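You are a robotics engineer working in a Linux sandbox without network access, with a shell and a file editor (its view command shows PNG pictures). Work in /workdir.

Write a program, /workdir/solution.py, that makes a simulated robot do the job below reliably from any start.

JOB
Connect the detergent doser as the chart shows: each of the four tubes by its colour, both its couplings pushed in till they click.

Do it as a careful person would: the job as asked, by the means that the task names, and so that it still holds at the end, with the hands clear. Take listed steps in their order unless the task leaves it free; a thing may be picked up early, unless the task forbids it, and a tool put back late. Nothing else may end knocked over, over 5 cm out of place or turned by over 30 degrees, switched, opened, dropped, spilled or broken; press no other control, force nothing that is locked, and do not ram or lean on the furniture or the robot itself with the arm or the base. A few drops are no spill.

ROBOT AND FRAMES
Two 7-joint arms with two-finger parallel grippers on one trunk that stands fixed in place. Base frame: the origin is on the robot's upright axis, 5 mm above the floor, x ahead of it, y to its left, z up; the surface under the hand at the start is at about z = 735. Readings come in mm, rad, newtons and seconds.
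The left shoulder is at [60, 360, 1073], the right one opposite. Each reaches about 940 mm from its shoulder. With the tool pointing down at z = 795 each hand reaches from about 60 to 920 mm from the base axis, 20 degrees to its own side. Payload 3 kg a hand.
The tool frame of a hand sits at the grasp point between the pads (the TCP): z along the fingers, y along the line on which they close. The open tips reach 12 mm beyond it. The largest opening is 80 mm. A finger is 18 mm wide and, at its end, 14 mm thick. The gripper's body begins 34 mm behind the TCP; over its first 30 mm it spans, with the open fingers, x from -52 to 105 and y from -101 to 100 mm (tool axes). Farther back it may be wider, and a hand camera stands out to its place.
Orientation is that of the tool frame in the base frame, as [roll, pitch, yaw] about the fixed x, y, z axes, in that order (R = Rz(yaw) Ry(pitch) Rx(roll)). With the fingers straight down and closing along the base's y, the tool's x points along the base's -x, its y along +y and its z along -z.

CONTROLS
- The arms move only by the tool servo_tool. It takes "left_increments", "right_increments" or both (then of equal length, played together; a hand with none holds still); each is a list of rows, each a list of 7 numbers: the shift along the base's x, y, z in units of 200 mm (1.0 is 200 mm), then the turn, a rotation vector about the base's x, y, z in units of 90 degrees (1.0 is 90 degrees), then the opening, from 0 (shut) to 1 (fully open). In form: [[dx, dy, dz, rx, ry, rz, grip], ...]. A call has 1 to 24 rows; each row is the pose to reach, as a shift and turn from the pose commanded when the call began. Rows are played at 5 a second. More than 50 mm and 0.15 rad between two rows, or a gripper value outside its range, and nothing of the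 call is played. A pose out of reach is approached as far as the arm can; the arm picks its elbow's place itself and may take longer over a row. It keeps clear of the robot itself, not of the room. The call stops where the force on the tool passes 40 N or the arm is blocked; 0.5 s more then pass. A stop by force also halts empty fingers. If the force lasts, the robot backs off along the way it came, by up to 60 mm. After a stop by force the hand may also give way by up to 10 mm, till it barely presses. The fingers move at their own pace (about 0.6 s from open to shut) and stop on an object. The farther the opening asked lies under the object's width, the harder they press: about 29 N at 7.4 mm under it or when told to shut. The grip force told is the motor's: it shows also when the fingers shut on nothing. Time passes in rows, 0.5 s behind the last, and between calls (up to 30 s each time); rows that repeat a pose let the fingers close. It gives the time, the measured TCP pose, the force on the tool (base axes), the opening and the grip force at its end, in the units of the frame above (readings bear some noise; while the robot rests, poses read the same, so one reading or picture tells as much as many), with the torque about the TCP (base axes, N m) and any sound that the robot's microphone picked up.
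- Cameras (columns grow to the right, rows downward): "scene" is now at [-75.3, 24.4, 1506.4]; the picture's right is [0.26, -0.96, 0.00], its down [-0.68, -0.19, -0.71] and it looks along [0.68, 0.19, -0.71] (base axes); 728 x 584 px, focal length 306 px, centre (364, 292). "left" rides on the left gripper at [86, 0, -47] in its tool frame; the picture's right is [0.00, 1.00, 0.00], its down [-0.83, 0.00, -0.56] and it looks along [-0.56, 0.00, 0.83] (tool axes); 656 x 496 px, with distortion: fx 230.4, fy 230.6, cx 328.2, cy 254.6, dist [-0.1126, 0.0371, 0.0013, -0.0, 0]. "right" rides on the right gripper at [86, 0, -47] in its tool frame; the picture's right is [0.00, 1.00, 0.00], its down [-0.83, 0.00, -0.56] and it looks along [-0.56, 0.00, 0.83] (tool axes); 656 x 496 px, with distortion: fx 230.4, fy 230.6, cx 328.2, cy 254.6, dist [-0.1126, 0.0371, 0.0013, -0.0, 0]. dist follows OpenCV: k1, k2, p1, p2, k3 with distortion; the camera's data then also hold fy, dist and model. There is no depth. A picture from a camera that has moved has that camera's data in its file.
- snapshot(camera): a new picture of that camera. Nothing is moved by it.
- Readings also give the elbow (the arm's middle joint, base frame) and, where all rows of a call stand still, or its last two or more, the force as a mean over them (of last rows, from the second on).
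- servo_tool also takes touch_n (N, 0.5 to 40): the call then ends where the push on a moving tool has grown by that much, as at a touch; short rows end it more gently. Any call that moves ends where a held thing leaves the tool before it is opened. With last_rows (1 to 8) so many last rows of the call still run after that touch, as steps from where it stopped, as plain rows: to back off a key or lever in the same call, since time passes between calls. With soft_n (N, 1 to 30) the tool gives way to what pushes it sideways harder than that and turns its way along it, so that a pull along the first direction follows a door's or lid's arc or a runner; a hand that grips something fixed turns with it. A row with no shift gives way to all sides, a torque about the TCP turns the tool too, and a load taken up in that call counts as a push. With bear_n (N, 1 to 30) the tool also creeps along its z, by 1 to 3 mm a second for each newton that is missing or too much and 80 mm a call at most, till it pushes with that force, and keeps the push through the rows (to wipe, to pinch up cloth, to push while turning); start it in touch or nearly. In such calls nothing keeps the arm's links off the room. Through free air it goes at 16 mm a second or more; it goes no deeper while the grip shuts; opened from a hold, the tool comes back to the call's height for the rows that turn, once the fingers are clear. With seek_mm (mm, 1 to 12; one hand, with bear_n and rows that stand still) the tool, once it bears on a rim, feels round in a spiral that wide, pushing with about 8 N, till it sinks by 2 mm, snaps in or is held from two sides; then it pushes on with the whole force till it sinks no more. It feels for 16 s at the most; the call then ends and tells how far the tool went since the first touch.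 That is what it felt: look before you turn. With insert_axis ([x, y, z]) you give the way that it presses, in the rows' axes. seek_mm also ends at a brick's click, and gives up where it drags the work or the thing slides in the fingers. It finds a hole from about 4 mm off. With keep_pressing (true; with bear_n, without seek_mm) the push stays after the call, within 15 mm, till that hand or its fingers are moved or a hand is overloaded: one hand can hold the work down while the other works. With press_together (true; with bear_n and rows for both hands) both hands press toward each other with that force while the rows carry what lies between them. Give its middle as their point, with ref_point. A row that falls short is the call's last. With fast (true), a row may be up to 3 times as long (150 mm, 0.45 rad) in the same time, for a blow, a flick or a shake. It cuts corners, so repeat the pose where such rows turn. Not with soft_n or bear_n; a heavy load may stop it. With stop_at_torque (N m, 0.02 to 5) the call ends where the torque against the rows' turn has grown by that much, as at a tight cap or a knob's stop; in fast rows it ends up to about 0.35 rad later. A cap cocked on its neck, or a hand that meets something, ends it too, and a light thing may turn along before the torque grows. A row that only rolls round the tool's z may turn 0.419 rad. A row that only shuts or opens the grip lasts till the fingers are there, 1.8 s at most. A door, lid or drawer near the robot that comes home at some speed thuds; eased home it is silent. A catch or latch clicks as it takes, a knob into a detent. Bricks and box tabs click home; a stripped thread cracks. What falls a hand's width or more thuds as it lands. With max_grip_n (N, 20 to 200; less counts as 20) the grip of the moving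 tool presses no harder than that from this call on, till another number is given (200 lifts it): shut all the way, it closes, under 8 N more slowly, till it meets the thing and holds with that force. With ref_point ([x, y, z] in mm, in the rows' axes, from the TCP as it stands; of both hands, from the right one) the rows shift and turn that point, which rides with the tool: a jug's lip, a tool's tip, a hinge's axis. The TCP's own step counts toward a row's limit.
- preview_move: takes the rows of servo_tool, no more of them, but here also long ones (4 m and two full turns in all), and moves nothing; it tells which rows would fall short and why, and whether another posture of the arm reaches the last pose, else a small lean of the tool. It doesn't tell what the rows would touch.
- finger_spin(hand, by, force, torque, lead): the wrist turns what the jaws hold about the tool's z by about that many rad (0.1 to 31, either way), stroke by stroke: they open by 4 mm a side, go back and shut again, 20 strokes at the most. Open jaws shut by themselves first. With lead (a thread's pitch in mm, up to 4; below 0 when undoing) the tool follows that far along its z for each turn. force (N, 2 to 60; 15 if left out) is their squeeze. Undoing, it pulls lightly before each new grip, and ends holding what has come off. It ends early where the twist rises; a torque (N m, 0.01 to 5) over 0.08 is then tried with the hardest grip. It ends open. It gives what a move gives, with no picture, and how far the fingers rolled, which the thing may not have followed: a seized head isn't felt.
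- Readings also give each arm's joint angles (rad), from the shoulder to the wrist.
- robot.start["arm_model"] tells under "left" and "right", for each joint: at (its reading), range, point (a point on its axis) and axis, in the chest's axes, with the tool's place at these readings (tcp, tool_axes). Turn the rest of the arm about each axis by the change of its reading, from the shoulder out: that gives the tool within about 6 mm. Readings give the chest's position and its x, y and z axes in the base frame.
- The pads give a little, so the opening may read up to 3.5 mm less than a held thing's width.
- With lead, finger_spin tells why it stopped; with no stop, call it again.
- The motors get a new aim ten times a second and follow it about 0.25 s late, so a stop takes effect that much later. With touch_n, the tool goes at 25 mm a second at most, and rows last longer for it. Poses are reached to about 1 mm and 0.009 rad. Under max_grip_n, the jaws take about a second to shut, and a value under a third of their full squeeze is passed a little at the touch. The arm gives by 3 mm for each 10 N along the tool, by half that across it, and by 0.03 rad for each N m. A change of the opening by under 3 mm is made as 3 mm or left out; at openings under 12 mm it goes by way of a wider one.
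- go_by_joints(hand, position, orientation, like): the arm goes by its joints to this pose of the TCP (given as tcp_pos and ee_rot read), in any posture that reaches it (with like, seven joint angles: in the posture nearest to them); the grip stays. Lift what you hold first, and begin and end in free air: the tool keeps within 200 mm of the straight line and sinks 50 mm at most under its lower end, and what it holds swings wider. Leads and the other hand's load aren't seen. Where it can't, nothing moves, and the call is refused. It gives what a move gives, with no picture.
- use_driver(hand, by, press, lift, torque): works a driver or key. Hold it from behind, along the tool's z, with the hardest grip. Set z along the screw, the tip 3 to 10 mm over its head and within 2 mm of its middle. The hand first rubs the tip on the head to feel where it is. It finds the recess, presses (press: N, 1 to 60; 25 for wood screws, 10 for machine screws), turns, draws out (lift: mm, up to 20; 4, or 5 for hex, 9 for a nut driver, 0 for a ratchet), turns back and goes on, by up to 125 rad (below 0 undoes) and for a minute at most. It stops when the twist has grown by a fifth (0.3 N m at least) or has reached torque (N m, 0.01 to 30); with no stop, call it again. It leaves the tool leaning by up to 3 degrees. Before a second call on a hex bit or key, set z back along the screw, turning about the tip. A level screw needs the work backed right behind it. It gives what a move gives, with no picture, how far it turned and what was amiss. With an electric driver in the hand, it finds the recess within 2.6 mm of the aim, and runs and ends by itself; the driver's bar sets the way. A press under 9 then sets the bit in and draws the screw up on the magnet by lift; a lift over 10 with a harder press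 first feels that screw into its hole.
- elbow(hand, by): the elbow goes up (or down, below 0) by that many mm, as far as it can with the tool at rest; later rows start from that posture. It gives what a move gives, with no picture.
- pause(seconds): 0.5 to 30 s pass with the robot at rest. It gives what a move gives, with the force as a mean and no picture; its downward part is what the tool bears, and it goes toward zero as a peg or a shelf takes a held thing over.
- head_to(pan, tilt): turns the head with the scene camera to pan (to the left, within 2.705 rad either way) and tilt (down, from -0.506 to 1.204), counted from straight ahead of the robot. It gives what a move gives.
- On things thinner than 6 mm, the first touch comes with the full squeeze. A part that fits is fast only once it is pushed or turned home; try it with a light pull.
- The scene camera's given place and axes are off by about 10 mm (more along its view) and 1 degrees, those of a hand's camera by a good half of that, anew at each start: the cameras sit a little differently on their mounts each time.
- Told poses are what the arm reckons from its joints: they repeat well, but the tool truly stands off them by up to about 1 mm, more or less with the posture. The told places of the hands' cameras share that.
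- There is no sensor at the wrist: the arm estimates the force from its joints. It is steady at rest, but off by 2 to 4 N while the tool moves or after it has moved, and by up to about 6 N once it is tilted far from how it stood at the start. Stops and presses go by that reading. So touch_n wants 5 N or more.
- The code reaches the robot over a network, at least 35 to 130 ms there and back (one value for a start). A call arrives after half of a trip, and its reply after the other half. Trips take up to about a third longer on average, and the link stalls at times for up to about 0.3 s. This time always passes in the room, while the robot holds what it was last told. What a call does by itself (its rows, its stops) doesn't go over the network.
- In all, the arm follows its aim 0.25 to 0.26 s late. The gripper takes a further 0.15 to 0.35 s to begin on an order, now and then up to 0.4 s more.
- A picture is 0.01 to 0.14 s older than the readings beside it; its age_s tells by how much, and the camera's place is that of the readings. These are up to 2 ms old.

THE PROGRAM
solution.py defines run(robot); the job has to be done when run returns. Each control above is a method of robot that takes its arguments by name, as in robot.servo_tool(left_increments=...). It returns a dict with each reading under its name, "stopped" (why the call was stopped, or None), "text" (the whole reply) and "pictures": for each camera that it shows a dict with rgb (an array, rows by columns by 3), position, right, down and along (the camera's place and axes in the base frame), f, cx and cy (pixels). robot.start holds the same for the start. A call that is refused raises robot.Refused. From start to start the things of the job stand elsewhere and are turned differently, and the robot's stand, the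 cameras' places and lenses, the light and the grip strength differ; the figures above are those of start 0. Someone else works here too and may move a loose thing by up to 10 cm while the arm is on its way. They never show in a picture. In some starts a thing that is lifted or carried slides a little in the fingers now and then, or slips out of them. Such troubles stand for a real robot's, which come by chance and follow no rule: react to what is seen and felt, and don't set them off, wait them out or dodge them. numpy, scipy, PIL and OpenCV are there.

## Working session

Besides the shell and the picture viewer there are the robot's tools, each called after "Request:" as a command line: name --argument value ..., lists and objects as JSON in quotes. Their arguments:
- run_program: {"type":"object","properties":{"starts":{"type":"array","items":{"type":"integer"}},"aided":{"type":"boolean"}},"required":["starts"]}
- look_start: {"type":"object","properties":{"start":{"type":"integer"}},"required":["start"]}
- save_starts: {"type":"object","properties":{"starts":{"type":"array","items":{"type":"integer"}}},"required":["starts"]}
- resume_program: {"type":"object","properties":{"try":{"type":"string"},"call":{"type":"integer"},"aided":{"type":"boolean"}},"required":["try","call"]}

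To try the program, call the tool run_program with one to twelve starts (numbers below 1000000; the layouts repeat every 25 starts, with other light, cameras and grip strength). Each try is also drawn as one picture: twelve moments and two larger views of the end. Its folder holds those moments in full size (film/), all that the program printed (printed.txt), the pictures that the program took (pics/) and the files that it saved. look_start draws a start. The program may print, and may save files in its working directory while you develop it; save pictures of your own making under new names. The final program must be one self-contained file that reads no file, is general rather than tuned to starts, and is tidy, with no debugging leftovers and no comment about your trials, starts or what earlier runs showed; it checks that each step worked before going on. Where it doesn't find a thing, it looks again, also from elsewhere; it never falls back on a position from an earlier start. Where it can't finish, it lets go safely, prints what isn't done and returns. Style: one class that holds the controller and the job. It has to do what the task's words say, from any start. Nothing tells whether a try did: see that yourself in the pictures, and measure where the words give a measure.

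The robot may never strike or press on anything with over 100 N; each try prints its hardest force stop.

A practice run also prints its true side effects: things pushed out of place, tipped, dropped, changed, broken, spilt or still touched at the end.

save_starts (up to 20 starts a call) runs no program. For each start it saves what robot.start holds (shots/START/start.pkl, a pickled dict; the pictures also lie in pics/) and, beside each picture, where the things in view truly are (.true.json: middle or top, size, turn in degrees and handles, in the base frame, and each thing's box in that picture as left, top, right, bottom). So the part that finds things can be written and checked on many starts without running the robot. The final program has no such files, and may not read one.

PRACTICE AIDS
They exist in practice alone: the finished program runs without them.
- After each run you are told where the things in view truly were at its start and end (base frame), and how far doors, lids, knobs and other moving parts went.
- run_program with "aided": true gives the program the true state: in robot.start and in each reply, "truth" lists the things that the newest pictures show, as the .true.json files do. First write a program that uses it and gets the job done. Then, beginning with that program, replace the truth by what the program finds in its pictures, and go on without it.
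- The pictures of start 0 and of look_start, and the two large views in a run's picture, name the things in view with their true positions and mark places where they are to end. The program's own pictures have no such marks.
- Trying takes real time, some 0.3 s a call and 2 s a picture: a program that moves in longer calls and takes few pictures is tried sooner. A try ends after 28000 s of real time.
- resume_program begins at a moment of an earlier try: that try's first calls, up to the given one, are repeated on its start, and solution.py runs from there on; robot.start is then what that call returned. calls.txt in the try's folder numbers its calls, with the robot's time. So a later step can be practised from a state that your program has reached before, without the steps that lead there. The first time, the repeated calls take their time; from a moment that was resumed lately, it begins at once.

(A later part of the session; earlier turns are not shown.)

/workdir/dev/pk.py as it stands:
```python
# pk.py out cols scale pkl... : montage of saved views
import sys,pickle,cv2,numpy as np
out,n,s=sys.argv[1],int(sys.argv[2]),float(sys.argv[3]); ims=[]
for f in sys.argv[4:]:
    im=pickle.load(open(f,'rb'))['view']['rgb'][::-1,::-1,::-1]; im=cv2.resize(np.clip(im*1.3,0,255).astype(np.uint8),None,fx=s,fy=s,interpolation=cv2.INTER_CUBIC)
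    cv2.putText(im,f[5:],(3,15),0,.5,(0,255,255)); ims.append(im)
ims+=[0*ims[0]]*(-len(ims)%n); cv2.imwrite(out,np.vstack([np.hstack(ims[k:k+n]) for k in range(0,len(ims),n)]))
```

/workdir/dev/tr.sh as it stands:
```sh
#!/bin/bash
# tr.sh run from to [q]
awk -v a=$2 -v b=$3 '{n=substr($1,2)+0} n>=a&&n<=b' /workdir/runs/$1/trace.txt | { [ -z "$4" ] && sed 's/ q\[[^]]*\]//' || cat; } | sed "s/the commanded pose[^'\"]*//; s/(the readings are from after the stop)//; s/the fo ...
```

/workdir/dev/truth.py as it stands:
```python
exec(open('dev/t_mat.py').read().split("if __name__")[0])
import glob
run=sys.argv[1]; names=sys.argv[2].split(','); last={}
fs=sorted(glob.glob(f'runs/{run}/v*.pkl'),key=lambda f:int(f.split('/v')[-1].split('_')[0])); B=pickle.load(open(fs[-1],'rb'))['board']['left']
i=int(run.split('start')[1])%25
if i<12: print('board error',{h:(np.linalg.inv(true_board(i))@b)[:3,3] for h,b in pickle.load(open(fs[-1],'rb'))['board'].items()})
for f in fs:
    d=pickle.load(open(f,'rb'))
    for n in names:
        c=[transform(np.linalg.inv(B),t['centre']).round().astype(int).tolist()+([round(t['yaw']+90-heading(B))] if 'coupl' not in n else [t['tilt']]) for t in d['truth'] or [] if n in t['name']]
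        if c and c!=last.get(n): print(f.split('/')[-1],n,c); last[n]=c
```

View /tmp/a.png

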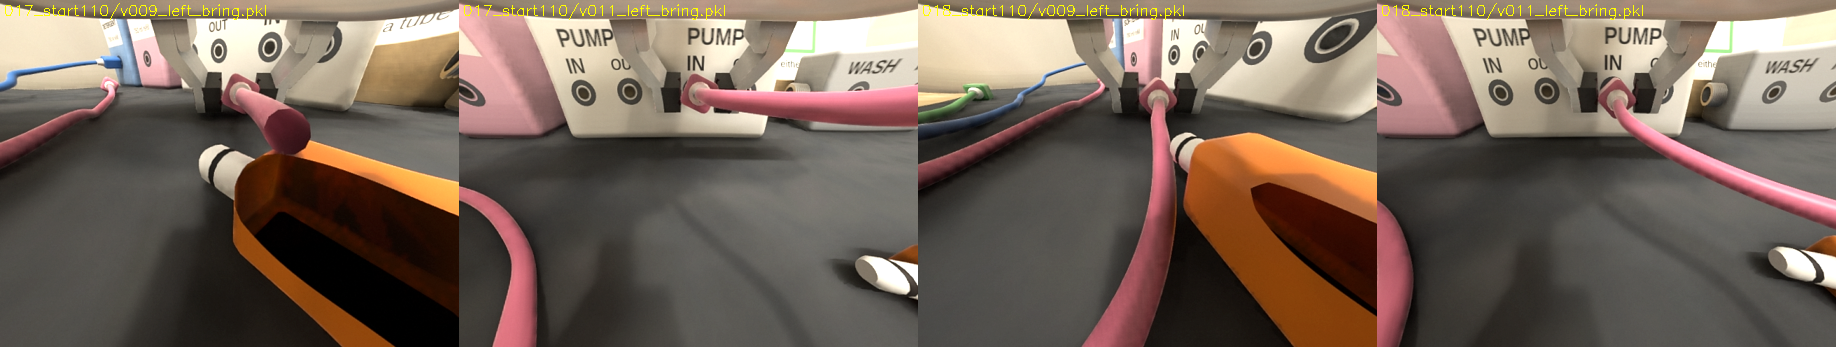

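Request:
run_program --starts '[125,126,127,128,129,130,131,132,134,135]' --aided true

```text
start 125: the program ran to its end; ended at 622 s after 333 calls; force stops 0; side effects: none; picture: runs/019_start125/film.png
truly, at the start (base frame, mm): green tube middle [486.0, 177.0, 758.0]; green coupling middle [468.0, 389.0, 762.0], turned -92.0 degrees; green coupling middle [504.0, -35.0, 762.0], turned -126.0 degrees; blue tube middle [528.0, 241.0, 758.0]; blue coupling middle [510.0, 453.0, 762.0], turned -104.0 degrees; blue coupling middle [546.0, 29.0, 762.0], turned -101.0 degrees; orange tube middle [580.0, 185.0, 758.0]; orange coupling middle [562.0, 397.0, 762.0], turned -91.0 degrees; orange coupling middle [598.0, -27.0, 762.0], turned -111.0 degrees; pink tube middle [622.0, 249.0, 758.0]; pink coupling middle [604.0, 460.0, 762.0], turned -104.0 degrees; pink coupling middle [640.0, 37.0, 762.0], turned -101.0 degrees; detergent canister middle [706.0, 507.0, 825.0], turned -85.0 degrees; softener canister middle [715.0, 407.0, 825.0], turned -85.0 degrees; inlet block middle [760.0, 25.0, 793.0], turned -85.0 degrees; dosing pump middle [728.0, 243.0, 809.0], turned -85.0 degrees
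truly, at the end (base frame, mm): green tube middle [597.0, 148.0, 781.0]; green coupling middle [676.0, 265.0, 796.0], turned -88.0 degrees; green coupling middle [721.0, 49.0, 796.0], turned -85.0 degrees; blue tube middle [561.0, 401.0, 777.0]; blue coupling middle [657.0, 503.0, 796.0], turned 93.0 degrees; blue coupling middle [673.0, 305.0, 796.0], turned 106.0 degrees; orange tube middle [599.0, 73.0, 775.0]; orange coupling middle [685.0, 172.0, 796.0], turned 65.0 degrees; orange coupling middle [725.0, -7.0, 796.0], turned 178.0 degrees; pink tube middle [569.0, 300.0, 774.0]; pink coupling middle [666.0, 403.0, 796.0], turned 18.0 degrees; pink coupling middle [682.0, 212.0, 796.0], turned 160.0 degrees
#105   INJECT drop at [-61.2 165.3  50.8] 0
#108 Setback: the coupling slipped out of the fingers
#145   INJECT drop at [-149.     0.1   58.1] -22
#148 Setback: the coupling slipped out of the fingers
#182   INJECT drop at [-111.3  -96.5   58. ] 27
#185 Setback: the coupling slipped out of the fingers
#218   INJECT drop at [ -51.4 -253.6   54.5] 0
#221 Setback: the coupling slipped out of the fingers
#252   INJECT drop at [-91.5  45.   55.1] 0
#255 Setback: the coupling slipped out of the fingers
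#267 Setback: the fingers shut to 17.2 mm, which is not a coupling's width
#302 Setback: INJECT askew
#333 All eight couplings have clicked in.

start 126: the program ran to its end; ended at 731 s after 360 calls; force stops 1, the hardest at 40 N; side effects: none; picture: runs/019_start126/film.png
truly, at the start (base frame, mm): green tube middle [572.0, 122.0, 749.0]; green coupling middle [578.0, 334.0, 753.0], turned -99.0 degrees; green coupling middle [566.0, -91.0, 753.0], turned -133.0 degrees; blue tube middle [621.0, 180.0, 749.0]; blue coupling middle [627.0, 393.0, 753.0], turned -111.0 degrees; blue coupling middle [615.0, -32.0, 753.0], turned -108.0 degrees; orange tube middle [666.0, 119.0, 749.0]; orange coupling middle [672.0, 331.0, 753.0], turned -97.0 degrees; orange coupling middle [660.0, -94.0, 753.0], turned -117.0 degrees; pink tube middle [715.0, 178.0, 749.0]; pink coupling middle [721.0, 390.0, 753.0], turned -111.0 degrees; pink coupling middle [709.0, -35.0, 753.0], turned -108.0 degrees; inlet block middle [827.0, -61.0, 784.0], turned -92.0 degrees; softener canister middle [825.0, 325.0, 816.0], turned -92.0 degrees; dosing pump middle [820.0, 160.0, 799.0], turned -92.0 degrees; detergent canister middle [828.0, 425.0, 816.0], turned -92.0 degrees
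truly, at the end (base frame, mm): green tube middle [679.0, 81.0, 773.0]; green coupling middle [772.0, 188.0, 787.0], turned 18.0 degrees; green coupling middle [791.0, -32.0, 787.0], turned -89.0 degrees; blue tube middle [670.0, 334.0, 769.0]; blue coupling middle [778.0, 426.0, 787.0], turned 87.0 degrees; blue coupling middle [773.0, 228.0, 787.0], turned -125.0 degrees; orange tube middle [673.0, 6.0, 766.0]; orange coupling middle [769.0, 94.0, 787.0], turned -21.0 degrees; orange coupling middle [789.0, -87.0, 787.0], turned 167.0 degrees; pink tube middle [669.0, 219.0, 767.0]; pink coupling middle [773.0, 326.0, 787.0], turned -91.0 degrees; pink coupling middle [770.0, 134.0, 787.0], turned -92.0 degrees
#45   INJECT drop at [-61.6 264.8  50.3] 0
#48 Setback: the coupling slipped out of the fingers
#79 Setback: something lay against the blue coupling
#148   INJECT drop at [-62.  -27.6  51.2] 0
#155 Setback: the pink coupling sits askew in the fingers
#194 Setback: INJECT askew
#252   INJECT drop at [-116.8 -102.1   57.6] 49
#255 Setback: the coupling slipped out of the fingers
#330   INJECT drop at [ -29.4 -192.    48. ] 0
#333 Setback: the coupling slipped out of the fingers
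#360 All eight couplings have clicked in.

start 127: the program ran to its end; ended at 617 s after 332 calls; force stops 0; side effects: none; picture: runs/019_start127/film.png
truly, at the start (base frame, mm): green tube middle [516.0, 136.0, 743.0]; green coupling middle [492.0, 347.0, 747.0], turned -90.0 degrees; green coupling middle [540.0, -75.0, 747.0], turned -125.0 degrees; blue tube middle [556.0, 201.0, 743.0]; blue coupling middle [532.0, 412.0, 747.0], turned -103.0 degrees; blue coupling middle [580.0, -10.0, 747.0], turned -100.0 degrees; orange tube middle [610.0, 146.0, 743.0]; orange coupling middle [586.0, 358.0, 747.0], turned -89.0 degrees; orange coupling middle [634.0, -65.0, 747.0], turned -109.0 degrees; pink tube middle [650.0, 211.0, 743.0]; pink coupling middle [626.0, 423.0, 747.0], turned -103.0 degrees; pink coupling middle [674.0, 0.0, 747.0], turned -100.0 degrees; softener canister middle [738.0, 372.0, 810.0], turned -84.0 degrees; detergent canister middle [727.0, 472.0, 810.0], turned -84.0 degrees; inlet block middle [794.0, -9.0, 778.0], turned -84.0 degrees; dosing pump middle [757.0, 208.0, 793.0], turned -84.0 degrees
truly, at the end (base frame, mm): green tube middle [628.0, 110.0, 767.0]; green coupling middle [705.0, 229.0, 781.0], turned 112.0 degrees; green coupling middle [754.0, 14.0, 781.0], turned -78.0 degrees; blue tube middle [584.0, 362.0, 763.0]; blue coupling middle [677.0, 466.0, 781.0], turned 95.0 degrees; blue coupling middle [700.0, 269.0, 781.0], turned 161.0 degrees; orange tube middle [632.0, 35.0, 760.0]; orange coupling middle [715.0, 136.0, 781.0], turned 28.0 degrees; orange coupling middle [761.0, -41.0, 781.0], turned -152.0 degrees; pink tube middle [596.0, 260.0, 760.0]; pink coupling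 middle [689.0, 367.0, 781.0], turned 59.0 degrees; pink coupling middle [711.0, 176.0, 781.0], turned 125.0 degrees
#47 Setback: INJECT askew
#109 Setback: INJECT askew
#141   INJECT drop at [-72.2 177.   58.2] 5
#144 Setback: the coupling slipped out of the fingers
#201 Setback: INJECT askew
#235 Setback: INJECT askew
#267 Setback: INJECT askew
#301   INJECT drop at [ -98.2 -204.8   56. ] 0
#304 Setback: the coupling slipped out of the fingers
#332 All eight couplings have clicked in.

start 128: the program ran to its end; ended at 724 s after 377 calls; force stops 0; side effects: none; picture: runs/019_start128/film.png
truly, at the start (base frame, mm): green tube middle [585.0, 87.0, 755.0]; green coupling middle [583.0, 299.0, 759.0], turned -97.0 degrees; green coupling middle [586.0, -126.0, 759.0], turned -131.0 degrees; blue tube middle [631.0, 147.0, 755.0]; blue coupling middle [630.0, 359.0, 759.0], turned -109.0 degrees; blue coupling middle [633.0, -66.0, 759.0], turned -106.0 degrees; orange tube middle [679.0, 87.0, 755.0]; orange coupling middle [677.0, 300.0, 759.0], turned -95.0 degrees; orange coupling middle [680.0, -125.0, 759.0], turned -115.0 degrees; pink tube middle [725.0, 147.0, 755.0]; pink coupling middle [724.0, 360.0, 759.0], turned -109.0 degrees; pink coupling middle [727.0, -65.0, 759.0], turned -106.0 degrees; inlet block middle [845.0, -87.0, 790.0], turned -90.0 degrees; detergent canister middle [830.0, 398.0, 822.0], turned -90.0 degrees; dosing pump middle [831.0, 133.0, 806.0], turned -90.0 degrees; softener canister middle [830.0, 298.0, 822.0], turned -90.0 degrees
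truly, at the end (base frame, mm): green tube middle [692.0, 51.0, 779.0]; green coupling middle [782.0, 160.0, 793.0], turned 19.0 degrees; green coupling middle [808.0, -59.0, 793.0], turned -96.0 degrees; blue tube middle [676.0, 297.0, 775.0]; blue coupling middle [780.0, 398.0, 793.0], turned 88.0 degrees; blue coupling middle [782.0, 200.0, 793.0], turned 90.0 degrees; orange tube middle [689.0, -26.0, 772.0]; orange coupling middle [782.0, 66.0, 793.0], turned -19.0 degrees; orange coupling middle [809.0, -115.0, 793.0], turned 145.0 degrees; pink tube middle [680.0, 183.0, 773.0]; pink coupling middle [780.0, 298.0, 793.0], turned -89.0 degrees; pink coupling middle [782.0, 106.0, 793.0], turned 145.0 degrees
#45   INJECT drop at [-54.7 264.6  47.6] 0
#48 Setback: the coupling slipped out of the fingers
#130 Setback: INJECT askew
#188   INJECT drop at [-142.8   10.1   57.9] -6
#191 Setback: the coupling slipped out of the fingers
#203 Setback: the fingers shut to 19.7 mm, which is not a coupling's width
#236   INJECT drop at [-118.6 -103.7   57.6] 55
#239 Setback: the coupling slipped out of the fingers
#273 Setback: INJECT askew
#307   INJECT drop at [-179.  121.   58.] 45
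#310 Setback: the coupling slipped out of the fingers
#344 Setback: INJECT askew
#377 All eight couplings have clicked in.

start 129: the program ran to its end; ended at 499 s after 263 calls; force stops 0; side effects: none; picture: runs/019_start129/film.png
truly, at the start (base frame, mm): green tube middle [507.0, 183.0, 750.0]; green coupling middle [499.0, 395.0, 754.0], turned -95.0 degrees; green coupling middle [514.0, -29.0, 754.0], turned -129.0 degrees; blue tube middle [551.0, 245.0, 750.0]; blue coupling middle [543.0, 457.0, 754.0], turned -107.0 degrees; blue coupling middle [559.0, 32.0, 754.0], turned -104.0 degrees; orange tube middle [601.0, 186.0, 750.0]; orange coupling middle [592.0, 399.0, 754.0], turned -93.0 degrees; orange coupling middle [608.0, -26.0, 754.0], turned -113.0 degrees; pink tube middle [645.0, 248.0, 750.0]; pink coupling middle [637.0, 460.0, 754.0], turned -107.0 degrees; pink coupling middle [653.0, 36.0, 754.0], turned -104.0 degrees; inlet block middle [772.0, 18.0, 785.0], turned -88.0 degrees; dosing pump middle [752.0, 237.0, 801.0], turned -88.0 degrees; tube chart middle [911.0, 158.0, 879.0], turned -88.0 degrees; detergent canister middle [742.0, 502.0, 817.0], turned -88.0 degrees
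truly, at the end (base frame, mm): green tube middle [615.0, 149.0, 774.0]; green coupling middle [701.0, 262.0, 788.0], turned -33.0 degrees; green coupling middle [735.0, 44.0, 788.0], turned -85.0 degrees; blue tube middle [591.0, 401.0, 770.0]; blue coupling middle [692.0, 500.0, 788.0], turned 90.0 degrees; blue coupling middle [700.0, 302.0, 788.0], turned 174.0 degrees; orange tube middle [614.0, 73.0, 767.0]; orange coupling middle [704.0, 168.0, 788.0], turned 7.0 degrees; orange coupling middle [737.0, -12.0, 788.0], turned -112.0 degrees; pink tube middle [595.0, 301.0, 767.0]; pink coupling middle [696.0, 400.0, 788.0], turned -14.0 degrees; pink coupling middle [704.0, 208.0, 788.0], turned -169.0 degrees
#129 Setback: INJECT askew
#181 Setback: INJECT askew
#232   INJECT drop at [ -89.  -202.9   55.9] 0
#235 Setback: the coupling slipped out of the fingers
#263 All eight couplings have clicked in.

start 130: the program ran to its end; ended at 695 s after 382 calls; force stops 0; side effects: none; picture: runs/019_start130/film.png
truly, at the start (base frame, mm): green tube middle [506.0, 135.0, 750.0]; green coupling middle [484.0, 347.0, 754.0], turned -91.0 degrees; green coupling middle [528.0, -76.0, 754.0], turned -125.0 degrees; blue tube middle [547.0, 200.0, 750.0]; blue coupling middle [525.0, 411.0, 754.0], turned -103.0 degrees; blue coupling middle [568.0, -12.0, 754.0], turned -100.0 degrees; orange tube middle [600.0, 145.0, 750.0]; orange coupling middle [577.0, 356.0, 754.0], turned -90.0 degrees; orange coupling middle [621.0, -66.0, 754.0], turned -109.0 degrees; pink tube middle [640.0, 209.0, 750.0]; pink coupling middle [618.0, 421.0, 754.0], turned -103.0 degrees; pink coupling middle [662.0, -2.0, 754.0], turned -100.0 degrees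; softener canister middle [730.0, 370.0, 817.0], turned -84.0 degrees; detergent canister middle [720.0, 469.0, 817.0], turned -84.0 degrees; dosing pump middle [747.0, 205.0, 801.0], turned -84.0 degrees; inlet block middle [782.0, -12.0, 785.0], turned -84.0 degrees
truly, at the end (base frame, mm): green tube middle [617.0, 109.0, 774.0]; green coupling middle [695.0, 227.0, 789.0], turned 120.0 degrees; green coupling middle [742.0, 12.0, 788.0], turned -84.0 degrees; blue tube middle [576.0, 359.0, 771.0]; blue coupling middle [671.0, 464.0, 788.0], turned 94.0 degrees; blue coupling middle [691.0, 267.0, 788.0], turned -127.0 degrees; orange tube middle [619.0, 33.0, 767.0]; orange coupling middle [704.0, 134.0, 788.0], turned 7.0 degrees; orange coupling middle [747.0, -44.0, 788.0], turned -134.0 degrees; pink tube middle [587.0, 258.0, 767.0]; pink coupling middle [681.0, 364.0, 788.0], turned 9.0 degrees; pink coupling middle [701.0, 174.0, 788.0], turned -120.0 degrees
#45 Setback: the coupling slipped out of the fingers
#106   INJECT drop at [-74.7 -65.3  55.8] 0
#109 Setback: the coupling slipped out of the fingers
#122 Setback: the pink coupling sits askew in the fingers
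#154   INJECT drop at [-68.8 165.2  53.6] 0
#157 Setback: the coupling slipped out of the fingers
#196   INJECT drop at [-114.2   31.6   57.1] 0
#199 Setback: the coupling slipped out of the fingers
#206 Setback: the blue coupling is not where it was seen
#210 Setback: the blue coupling is not where it was seen
#214 Setback: the blue coupling is not where it was seen
#252   INJECT drop at [-115.7 -100.7   58. ] 44
#255 Setback: the coupling slipped out of the fingers
#287   INJECT drop at [-103.5 -292.5   57.1] 0
#290 Setback: the coupling slipped out of the fingers
#319 Setback: INJECT askew
#351   INJECT drop at [-115.8 -209.5   56.3] 0
#354 Setback: the coupling slipped out of the fingers
#382 All eight couplings have clicked in.

start 131: the program ran to its end; ended at 724 s after 382 calls; force stops 0; side effects: none; picture: runs/019_start131/film.png
truly, at the start (base frame, mm): green tube middle [500.0, 125.0, 759.0]; green coupling middle [471.0, 336.0, 764.0], turned -89.0 degrees; green coupling middle [528.0, -85.0, 764.0], turned -124.0 degrees; blue tube middle [538.0, 191.0, 759.0]; blue coupling middle [510.0, 402.0, 764.0], turned -102.0 degrees; blue coupling middle [567.0, -20.0, 764.0], turned -98.0 degrees; orange tube middle [593.0, 138.0, 759.0]; orange coupling middle [564.0, 348.0, 764.0], turned -88.0 degrees; orange coupling middle [621.0, -73.0, 764.0], turned -108.0 degrees; pink tube middle [631.0, 204.0, 759.0]; pink coupling middle [603.0, 414.0, 764.0], turned -102.0 degrees; pink coupling middle [660.0, -7.0, 764.0], turned -98.0 degrees; softener canister middle [716.0, 366.0, 827.0], turned -82.0 degrees; detergent canister middle [703.0, 465.0, 827.0], turned -82.0 degrees; dosing pump middle [738.0, 203.0, 810.0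], turned -82.0 degrees
truly, at the end (base frame, mm): green tube middle [611.0, 103.0, 785.0]; green coupling middle [685.0, 223.0, 798.0], turned 173.0 degrees; green coupling middle [740.0, 9.0, 798.0], turned -82.0 degrees; blue tube middle [564.0, 353.0, 777.0]; blue coupling middle [654.0, 458.0, 798.0], turned 96.0 degrees; blue coupling middle [681.0, 263.0, 798.0], turned -169.0 degrees; orange tube middle [617.0, 27.0, 777.0]; orange coupling middle [699.0, 130.0, 798.0], turned 26.0 degrees; orange coupling middle [747.0, -46.0, 798.0], turned -177.0 degrees; pink tube middle [584.0, 232.0, 780.0]; pink coupling middle [668.0, 360.0, 798.0], turned -82.0 degrees; pink coupling middle [693.0, 169.0, 798.0], turned -79.0 degrees
#90   INJECT drop at [ -89.8 -227.7   57.3] -78
#93 Setback: the coupling slipped out of the fingers
#134   INJECT drop at [-53.8 165.1  48.1] 0
#137 Setback: the coupling slipped out of the fingers
#148 Setback: stopped in row 9 (left hand): the force on the tool changed by as 
#171 Setback: something lay against the pink coupling
#193 Setback: something lay against the pink coupling
#232   INJECT drop at [-76.7  62.1  53.5] 0
#235 Setback: the coupling slipped out of the fingers
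#267 Setback: INJECT askew
#302   INJECT drop at [ -87.3 -281.9   56.1] 0
#305 Setback: the coupling slipped out of the fingers
#335 Setback: INJECT askew
#382 All eight couplings have clicked in.

start 132: the program ran to its end; ended at 732 s after 398 calls; force stops 0; side effects: none; picture: runs/019_start132/film.png
truly, at the start (base frame, mm): green tube middle [471.0, 93.0, 748.0]; green coupling middle [433.0, 302.0, 752.0], turned -87.0 degrees; green coupling middle [508.0, -116.0, 752.0], turned -121.0 degrees; blue tube middle [506.0, 160.0, 748.0]; blue coupling middle [468.0, 369.0, 752.0], turned -99.0 degrees; blue coupling middle [544.0, -49.0, 752.0], turned -96.0 degrees; orange tube middle [563.0, 110.0, 748.0]; orange coupling middle [525.0, 319.0, 752.0], turned -85.0 degrees; orange coupling middle [601.0, -100.0, 752.0], turned -105.0 degrees; pink tube middle [599.0, 177.0, 748.0]; pink coupling middle [561.0, 386.0, 752.0], turned -99.0 degrees; pink coupling middle [636.0, -32.0, 752.0], turned -96.0 degrees; detergent canister middle [658.0, 442.0, 815.0], turned -80.0 degrees; softener canister middle [676.0, 344.0, 815.0], turned -80.0 degrees; inlet block middle [757.0, -33.0, 783.0], turned -80.0 degrees; dosing pump middle [706.0, 181.0, 799.0], turned -80.0 degrees
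truly, at the end (base frame, mm): green tube middle [584.0, 76.0, 773.0]; green coupling middle [653.0, 199.0, 786.0], turned -24.0 degrees; green coupling middle [717.0, -12.0, 786.0], turned -78.0 degrees; blue tube middle [524.0, 322.0, 768.0]; blue coupling middle [610.0, 433.0, 786.0], turned 98.0 degrees; blue coupling middle [646.0, 238.0, 786.0], turned 163.0 degrees; orange tube middle [593.0, 0.0, 765.0]; orange coupling middle [670.0, 107.0, 786.0], turned 17.0 degrees; orange coupling middle [727.0, -67.0, 786.0], turned 148.0 degrees; pink tube middle [545.0, 212.0, 766.0]; pink coupling middle [628.0, 335.0, 786.0], turned -80.0 degrees; pink coupling middle [662.0, 146.0, 786.0], turned -105.0 degrees
#47 Setback: INJECT askew
#155 Setback: SOFTENER did not click
#185 Setback: the coupling slipped out of the fingers
#223   INJECT drop at [-47.  -66.8  44.5] 0
#226 Setback: the coupling slipped out of the fingers
#243 Setback: something lay against the orange coupling
#283   INJECT drop at [ -29.1 -247.7   47.9] 0
#286 Setback: the coupling slipped out of the fingers
#317   INJECT drop at [-99.6  49.3  56. ] 0
#320 Setback: the coupling slipped out of the fingers
#334 Setback: something lay against the green coupling
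#366   INJECT drop at [-176.  -229.4   58.1] -40
#369 Setback: the coupling slipped out of the fingers
#398 All eight couplings have clicked in.

start 134: the program ran to its end; ended at 545 s after 294 calls; force stops 0; side effects: none; picture: runs/019_start134/film.png
truly, at the start (base frame, mm): green tube middle [560.0, 196.0, 743.0]; green coupling middle [543.0, 408.0, 748.0], turned -90.0 degrees; green coupling middle [578.0, -16.0, 748.0], turned -113.0 degrees; blue tube middle [602.0, 259.0, 743.0]; blue coupling middle [585.0, 471.0, 748.0], turned -102.0 degrees; blue coupling middle [619.0, 48.0, 748.0], turned -100.0 degrees; orange tube middle [654.0, 203.0, 743.0]; orange coupling middle [637.0, 415.0, 748.0], turned -90.0 degrees; orange coupling middle [671.0, -8.0, 748.0], turned -106.0 degrees; pink tube middle [696.0, 267.0, 743.0]; pink coupling middle [679.0, 479.0, 748.0], turned -102.0 degrees; pink coupling middle [713.0, 55.0, 748.0], turned -100.0 degrees; softener canister middle [789.0, 425.0, 811.0], turned -85.0 degrees; detergent canister middle [781.0, 525.0, 811.0], turned -85.0 degrees; dosing pump middle [803.0, 261.0, 794.0], turned -85.0 degrees; inlet block middle [833.0, 42.0, 779.0], turned -85.0 degrees
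truly, at the end (base frame, mm): green tube middle [671.0, 167.0, 768.0]; green coupling middle [752.0, 284.0, 782.0], turned 40.0 degrees; green coupling middle [795.0, 67.0, 782.0], turned -81.0 degrees; blue tube middle [636.0, 420.0, 764.0]; blue coupling middle [732.0, 521.0, 782.0], turned 93.0 degrees; blue coupling middle [748.0, 324.0, 782.0], turned 149.0 degrees; orange tube middle [672.0, 91.0, 761.0]; orange coupling middle [759.0, 190.0, 782.0], turned 26.0 degrees; orange coupling middle [799.0, 11.0, 782.0], turned -143.0 degrees; pink tube middle [642.0, 319.0, 760.0]; pink coupling middle [739.0, 421.0, 782.0], turned -2.0 degrees; pink coupling middle [755.0, 230.0, 782.0], turned -166.0 degrees
#45 Setback: INJECT askew
#143 Setback: INJECT askew
#175   INJECT drop at [-89.3 -79.9  56.7] 0
#178 Setback: the coupling slipped out of the fingers
#208 Setback: the coupling slipped out of the fingers
#259   INJECT drop at [-141.5 -216.4   58.6] 0
#262 Setback: the coupling slipped out of the fingers
#294 All eight couplings have clicked in.

start 135: the program ran to its end; ended at 1684 s after 921 calls; force stops 1, the hardest at 60 N; side effects: none; picture: runs/019_start135/film.png
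truly, at the start (base frame, mm): green tube middle [588.0, 151.0, 757.0]; green coupling middle [580.0, 363.0, 761.0], turned -95.0 degrees; green coupling middle [595.0, -61.0, 761.0], turned -129.0 degrees; blue tube middle [632.0, 213.0, 757.0]; blue coupling middle [625.0, 425.0, 761.0], turned -107.0 degrees; blue coupling middle [640.0, 0.0, 761.0], turned -104.0 degrees; orange tube middle [682.0, 154.0, 757.0]; orange coupling middle [674.0, 367.0, 761.0], turned -93.0 degrees; orange coupling middle [689.0, -58.0, 761.0], turned -113.0 degrees; pink tube middle [726.0, 216.0, 757.0]; pink coupling middle [719.0, 428.0, 761.0], turned -107.0 degrees; pink coupling middle [734.0, 4.0, 761.0], turned -104.0 degrees; inlet block middle [853.0, -15.0, 792.0], turned -88.0 degrees; softener canister middle [827.0, 370.0, 824.0], turned -88.0 degrees; detergent canister middle [823.0, 470.0, 824.0], turned -88.0 degrees
truly, at the end (base frame, mm): green tube middle [678.0, 125.0, 779.0]; green coupling middle [775.0, 223.0, 795.0], turned 28.0 degrees; green coupling middle [794.0, 24.0, 795.0], turned -89.0 degrees; blue tube middle [670.0, 367.0, 774.0]; blue coupling middle [774.0, 468.0, 795.0], turned 90.0 degrees; blue coupling middle [771.0, 264.0, 795.0], turned 121.0 degrees; orange tube middle [681.0, 53.0, 771.0]; orange coupling middle [784.0, 130.0, 795.0], turned 12.0 degrees; orange coupling middle [794.0, -33.0, 795.0], turned -156.0 degrees; pink tube middle [678.0, 255.0, 772.0]; pink coupling middle [778.0, 368.0, 795.0], turned 55.0 degrees; pink coupling middle [777.0, 170.0, 794.0], turned -150.0 degrees
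#45   INJECT drop at [-111.2  226.7   57.4] 0
#48 Setback: the coupling slipped out of the fingers
#111   INJECT drop at [-54.1 -26.9  48.2] 0
#126 Setback: PUMP 2 IN did not click
#130 Setback: the pink coupling is out of the fingers' reach
#132 Setback: the pink coupling is out of the fingers' reach
#134 Setback: the pink coupling is out of the fingers' reach
#136 Setback: the pink coupling is out of the fingers' reach
#138 Setback: the pink coupling is out of the fingers' reach
#157 Setback: INJECT askew
#193   INJECT drop at [-117.8   22.8   57.1] 0
#196 Setback: the coupling slipped out of the fingers
#246   INJECT drop at [-145.2 -332.6   58.4] -23
#249 Setback: the coupling slipped out of the fingers
#282   INJECT drop at [-69.6  26.7  53.5] 0
#285 Setback: the coupling slipped out of the fingers
#316   INJECT drop at [-146.1 -218.    57.9] -5
#319 Setback: the coupling slipped out of the fingers
#380 Setback: PUMP 2 IN did not click
#412 Setback: the pink coupling is out of the fingers' reach
#442 Setback: the pink coupling is out of the fingers' reach
#472 Setback: the pink coupling is out of the fingers' reach
#502 Setback: the pink coupling is out of the fingers' reach
#532 Setback: the pink coupling is out of the fingers' reach
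#572 Setback: the pink coupling is out of the fingers' reach
#602 Setback: the pink coupling is out of the fingers' reach
#632 Setback: the pink coupling is out of the fingers' reach
#662 Setback: the pink coupling is out of the fingers' reach
#692 Setback: the pink coupling is out of the fingers' reach
#722 Setback: the pink coupling is out of the fingers' reach
#755 Setback: the orange coupling is out of the fingers' reach
#797 Setback: the orange coupling is out of the fingers' reach
#831 Setback: the orange coupling is out of the fingers' reach
#862 Setback: the orange coupling is out of the fingers' reach
#902 Setback: the orange coupling is out of the fingers' reach
#910 Setback: the orange coupling is out of the fingers' reach
#921 Not connected: PUMP 2 IN, PUMP 2 OUT, WASH, RINSE.
```

```bash
cd /workdir && python3 dev/truth.py 019_start135 pump,inlet | head -20; dev/tr.sh 019_start135 111 130 | cut -c1-150; echo; dev/tr.sh 019_start132 132 170 | cut -c1-130
```

```text
board error {'left': array([-0.2,  0.7, -2.8]), 'right': array([-0.3,  0.4, -2.5])}
v003_right_calibrate.pkl pump [[43, 0, 55, 0]]
v003_right_calibrate.pkl inlet [[55, -221, 39, 0]]
v218_left_survey.pkl pump [[44, 0, 55, 0]]
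v236_left_survey.pkl inlet [[56, -221, 39, 0]]
v354_left_survey.pkl pump [[33, -4, 55, 7]]
v354_left_survey.pkl inlet [[55, -220, 39, -1]]
v382_left_survey.pkl pump [[38, -3, 55, 4]]
v382_left_survey.pkl inlet [[56, -220, 39, -1]]
v789_left_survey.pkl inlet [[38, -212, 39, -3]]
v896_left_survey.pkl inlet [[35, -211, 39, -4]]
#111 t206.0 servo l p[-58.6 -26.9 57. ] F[ 0.2 -1.8 -2.2] gap 15.3/31.3 {'touch_n': 15} 
#111 >> INJECT drop at [-54.1 -26.9 48.2] 0
#112 t211.9 servo l p[-58.5 -26.9 57. ] F[ 0.2 -1.6 -2.3] gap 26.5/0.6 
#113 t212.7 servo l p[-59.2 -26.9 72.6] F[ 1.5 -2.4 -0.1] gap 26.5/0.1 
#114 t214.6 servo l p[-59.2 -27. 73. ] F[ 0.7 -3.4 -0.6] gap 15.3/30.7 
#115 t223.2 servo l p[ -87.8 -224. 66.9] F[-0.8 -1.3 -1. ] gap 15.3/31.0 {'touch_n': 15} 
#116 t230.2 servo l p[ -86.3 -123.5 66.2] F[ 1. -0.8 -0.9] gap 15.3/31.2 {'touch_n': 15} 
#117 t236.2 servo l p[-43. -27. 51.] F[-0.2 -0.5 -2.7] gap 15.3/30.5 {'touch_n': 15} 
#118 snap left bring
#118 >> back face 0.25 -1.25
#119 t238.6 servo l p[-31. -26.8 51.1] F[-0. -0.2 -1.1] gap 15.3/30.7 {'touch_n': 14} { in row 9 (left): changed by as much as was asked; 's line, as 
#120 t239.5 servo l p[-33.6 -27. 51.6] F[ 1.8 -0.8 -2. ] gap 15.3/30.8 {'touch_n': 15} 
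#121 t256.9 servo l p[-27.6 -21.3 48. ] F[-8.9 -1.2 -0.7] gap 15.3/31.5 {'bear_n': 12, 'seek_mm': 6} {'the left tool went since the first touch': [2.8
#121 >> seek 5.971268411234554 -3.510959391347704 9.96782127633874 None
#122 t259.4 servo l p[-11.5 -19.3 53.4] F[ 1.5 -0.8 -0.1] gap 15.3/30.6 { in row 10 (left): passed its limit at 60 N ; ', '1, the hardest at 60 N', 's
#123 t260.1 servo l p[-11.4 -19.2 53.6] F[ 1.3 -0.3 -0.3] gap 15.3/31.1 {'1, the hardest at 60 N'}
#123 >> PUMP 2 IN left None [5.7 2.1 3.2]
#124 t261.6 servo l p[-11.5 -19.2 53.6] F[ 1.1 -0.2 -0.9] gap 26.2/0.1 {'1, the hardest at 60 N'}
#125 t263.3 servo l p[-14.3 -19.9 81.7] F[ 0.6 0.1 -2.6] gap 26.2/0.0 {'touch_n': 15} {'1, the hardest at 60 N'}
#126 t265.3 servo l p[-75. -20.8 114.8] F[ 2.4 -2.4 -2.2] gap 26.2/0.1 {'1, the hardest at 60 N'}
#126 >> Setback: PUMP 2 IN did not click
#127 t267.1 go_by l p[-95.1 -27.1 199.7] F[ 0.6 -1.1 -2.2] gap 26.2/0.1 {'1, the hardest at 60 N'} dq 0.01
#128 snap left survey
#129 t268.1 go_by l p[-95.1 -19.8 200.4] F[-0.2 -2.8 1.3] gap 26.2/0.2 {'1, the hardest at 60 N'} dq 0.01
#130 snap left survey
#130 >> pink [-14. -30. 8.] 65 []
#130 >> Setback: the pink coupling is out of the fingers' reach

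#132 t261.0 servo l p[-106.3 183.7 19.4] F[-0. 2.1 0.1] gap 30.1/0.4 
#133 t262.4 servo l p[-106.3 183.6 19.6] F[ 0.4 1.7 -1.3] gap 15.3/30.9 
#134 snap left bring
#135 t269.2 servo l p[-76. 165.4 65.3] F[1.5 0.9 1.6] gap 15.3/31.0 {'touch_n': 15} 
#136 t271.2 servo l p[-46.5 164.8 53.4] F[2.1 0.7 0. ] gap 15.3/30.7 {'touch_n': 15} 
#137 snap left bring
#137 >> back face 0.25 0.5
#138 t273.9 servo l p[-33.3 164.6 53.5] F[1. 0.5 2. ] gap 15.1/30.8 {'touch_n': 14} { in row 9 (left): changed by as much as was a
#139 t274.7 servo l p[-36. 165. 53.3] F[ 2.7 -0.1 1.4] gap 15.1/31.5 {'touch_n': 15} 
#140 t283.3 servo l p[-28.9 164.7 48.2] F[1.2 0.5 1.2] gap 15.1/30.9 {'bear_n': 12, 'seek_mm': 6} { in row 2 (left): it sank and b
#140 >> seek -0.029421823517793655 -6.001603910239581 7.559482570690758 stopped in row 2 (left): it sank and bears again, or is he
#141 t285.4 servo l p[-25.6 164.7 49.9] F[-31.1 -0.3 3.6] gap 15.1/31.0 
#142 t286.4 servo l p[-25.6 164.8 49.8] F[-28.5 -0.5 5.6] gap 15.1/30.9 
#143 t287.4 servo l p[-25.5 164.8 49.8] F[-24.8 -0.7 3.1] gap 15.1/31.0 
#144 t288.4 servo l p[-25.5 164.8 49.8] F[-28.2 -0.7 5.6] gap 15.1/31.3 
#145 t289.3 servo l p[-25.4 164.8 49.9] F[-28.3 -0.5 3.3] gap 15.1/30.9 
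#146 t290.3 servo l p[-25.4 164.8 49.9] F[-28.3 -0.5 3.2] gap 15.1/30.5 
#147 t291.5 servo l p[-24.6 164.7 50.6] F[-23.4 0.4 -1.9] gap 15.1/30.9 
#148 t292.9 servo l p[-24.4 164.7 50.2] F[-26.7 -1.7 10.9] gap 15.1/30.6 
#149 t294.6 servo l p[-22. 164.7 53.4] F[-18. -1. -1.8] gap 15.1/31.0 
#150 t296.2 servo l p[-22. 164.5 52. ] F[-28.4 -1.6 10.9] gap 15.1/31.2 
#151 t297.2 servo l p[-21.9 164.5 52. ] F[-28.3 -1.5 10.9] gap 15.1/31.1 
#152 t298.0 servo l p[-21.9 164.5 52. ] F[ 1.6 -0.7 1.9] gap 15.1/31.1 
#152 >> SOFTENER left (32, 0, 0, 7.7, 30) [-1. -0.5 0.1]
#153 t299.5 servo l p[-22. 164.5 52. ] F[ 2.5 -1. 1.9] gap 26.0/0.0 
#154 t301.2 servo l p[-25.2 164.6 79.3] F[2.8 0.2 1. ] gap 26.0/0.0 {'touch_n': 15} 
#155 t303.2 servo l p[-74.7 164.1 114.2] F[2. 0.3 2. ] gap 26.0/0.0 
#155 >> Setback: SOFTENER did not click
#156 t305.4 go_by l p[-114.5 103.3 145.9] F[ 1.7 -0. 2.7] gap 26.0/0.1 dq 0.05
#157 t307.2 go_by l p[-157.7 106.1 175.7] F[ 1. -2.2 2.3] gap 26.0/0.2 dq 0.09
#158 t309.1 go_by l p[-94.9 165.4 199.9] F[ 0.8 -0.4 0.5] gap 26.0/0.1 dq 0.02
#159 snap left survey
#160 t311.5 go_by l p[-67. 99. 131.6] F[ 0.9 -1.1 2.2] gap 26.0/0.1 dq 0.06
#161 t313.5 go_by l p[-75.1 165.1 115.6] F[ 2.9 -0.1 2.1] gap 26.0/0.1 dq 0.01
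#162 t316.5 servo l p[-28.6 165.3 77.1] F[ 1.7 -0.3 4.2] gap 30.1/0.1 {'touch_n': 15} 
#163 t318.9 servo l p[-28.2 165.1 46.8] F[1.3 0.2 3.4] gap 30.1/0.0 {'touch_n': 9} 
#164 t320.8 servo l p[-28.3 165.2 46.8] F[1.3 0.5 3.5] gap 15.3/31.4 
#165 snap left retake
#165 >> retake -1.75
#166 t321.7 servo l p[-28.2 165.2 46.8] F[1.3 0.3 0.7] gap 15.3/30.7 {'touch_n': 15} 
#167 t323.7 servo l p[-24.1 165. 48. ] F[-20.9 -0.5 3.1] gap 15.3/31.5 {'heard': 'snap'}
#168 t324.4 servo l p[-24.1 165. 48.1] F[0.8 0.1 2.4] gap 15.3/31.0 
#168 >> SOFTENER left snap (22, 0, 0, 4.5, 21) [-2.7 -0.1 -0.2]
#169 t326.0 servo l p[-24.1 165. 48.1] F[2. 0.5 2.4] gap 26.3/0.1 
#170 t327.7 servo l p[-27.1 165.3 76. ] F[ 1.4 -0.8 1.9] gap 26.3/0.1 {'touch_n': 15} 
```

```bash
cd /workdir && dev/tr.sh 019_start135 343 356 | cut -c1-130; python3 dev/pk.py /tmp/a.png 3 0.9 runs/019_start135/v118* runs/019_start135/v130* $(ls runs/019_start135/v34[6-9]* | tail -1) runs/019_start135/v354* runs/019_start135/v382* runs/019_start132/v137*
```

```text
#343 t649.9 go_by l p[-94.6 -19.4 200.7] F[-0.5 -0.8 -0.2] gap 26.2/0.1 {'1, the hardest at 60 N'} dq 0.01
#344 snap left survey
#345 t651.3 go_by l p[-94.6 190.7 199.8] F[-0.5 -0.7 0.5] gap 26.2/0.0 {'1, the hardest at 60 N'} dq 0.01
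#346 snap left survey
#347 t652.9 go_by l p[-94.7 -21. 199.9] F[ 1.9 -2.2 -0.8] gap 26.2/0.0 {'1, the hardest at 60 N'} dq 0.01
#348 snap left survey
#348 >> pink [-23. -24. 8.] 11 []
#349 t655.4 go_by l p[-89.1 -37.3 101. ] F[ 0.2 -1.6 0.4] gap 26.2/0.1 {'1, the hardest at 60 N'} dq 0.01
#350 t657.0 servo l p[-89. -37.2 101. ] F[ 0.2 -1.5 0.4] gap 0.0/23.4 {'1, the hardest at 60 N'}
#351 t662.3 servo l p[-64. -37. 17.8] F[-1.6 -1.5 2.4] gap 0.0/23.3 {'touch_n': 9} {'1, the hardest at 60 N'}
#352 t670.3 servo l p[-150. -43.5 99.5] F[ 9.2 -2.1 -6.2] gap 0.0/23.5 {'touch_n': 15} {'1, the hardest at 60 N'}
#353 t672.3 go_by l p[-94.8 -20.2 199.9] F[-0.8 -2.4 -0.6] gap 0.0/23.4 {'1, the hardest at 60 N'} dq 0.00
#354 snap left survey
#354 >> pink [-99. -50. 8.] -12 [(1.0, 'left', 0)]
#355 t674.8 go_by l p[-103.3 -48.8 95. ] F[-0.3 -0.4 -1.3] gap 0.0/23.4 {'1, the hardest at 60 N'} dq 0.01
#356 snap left confirm
#356 >> crowded False
```

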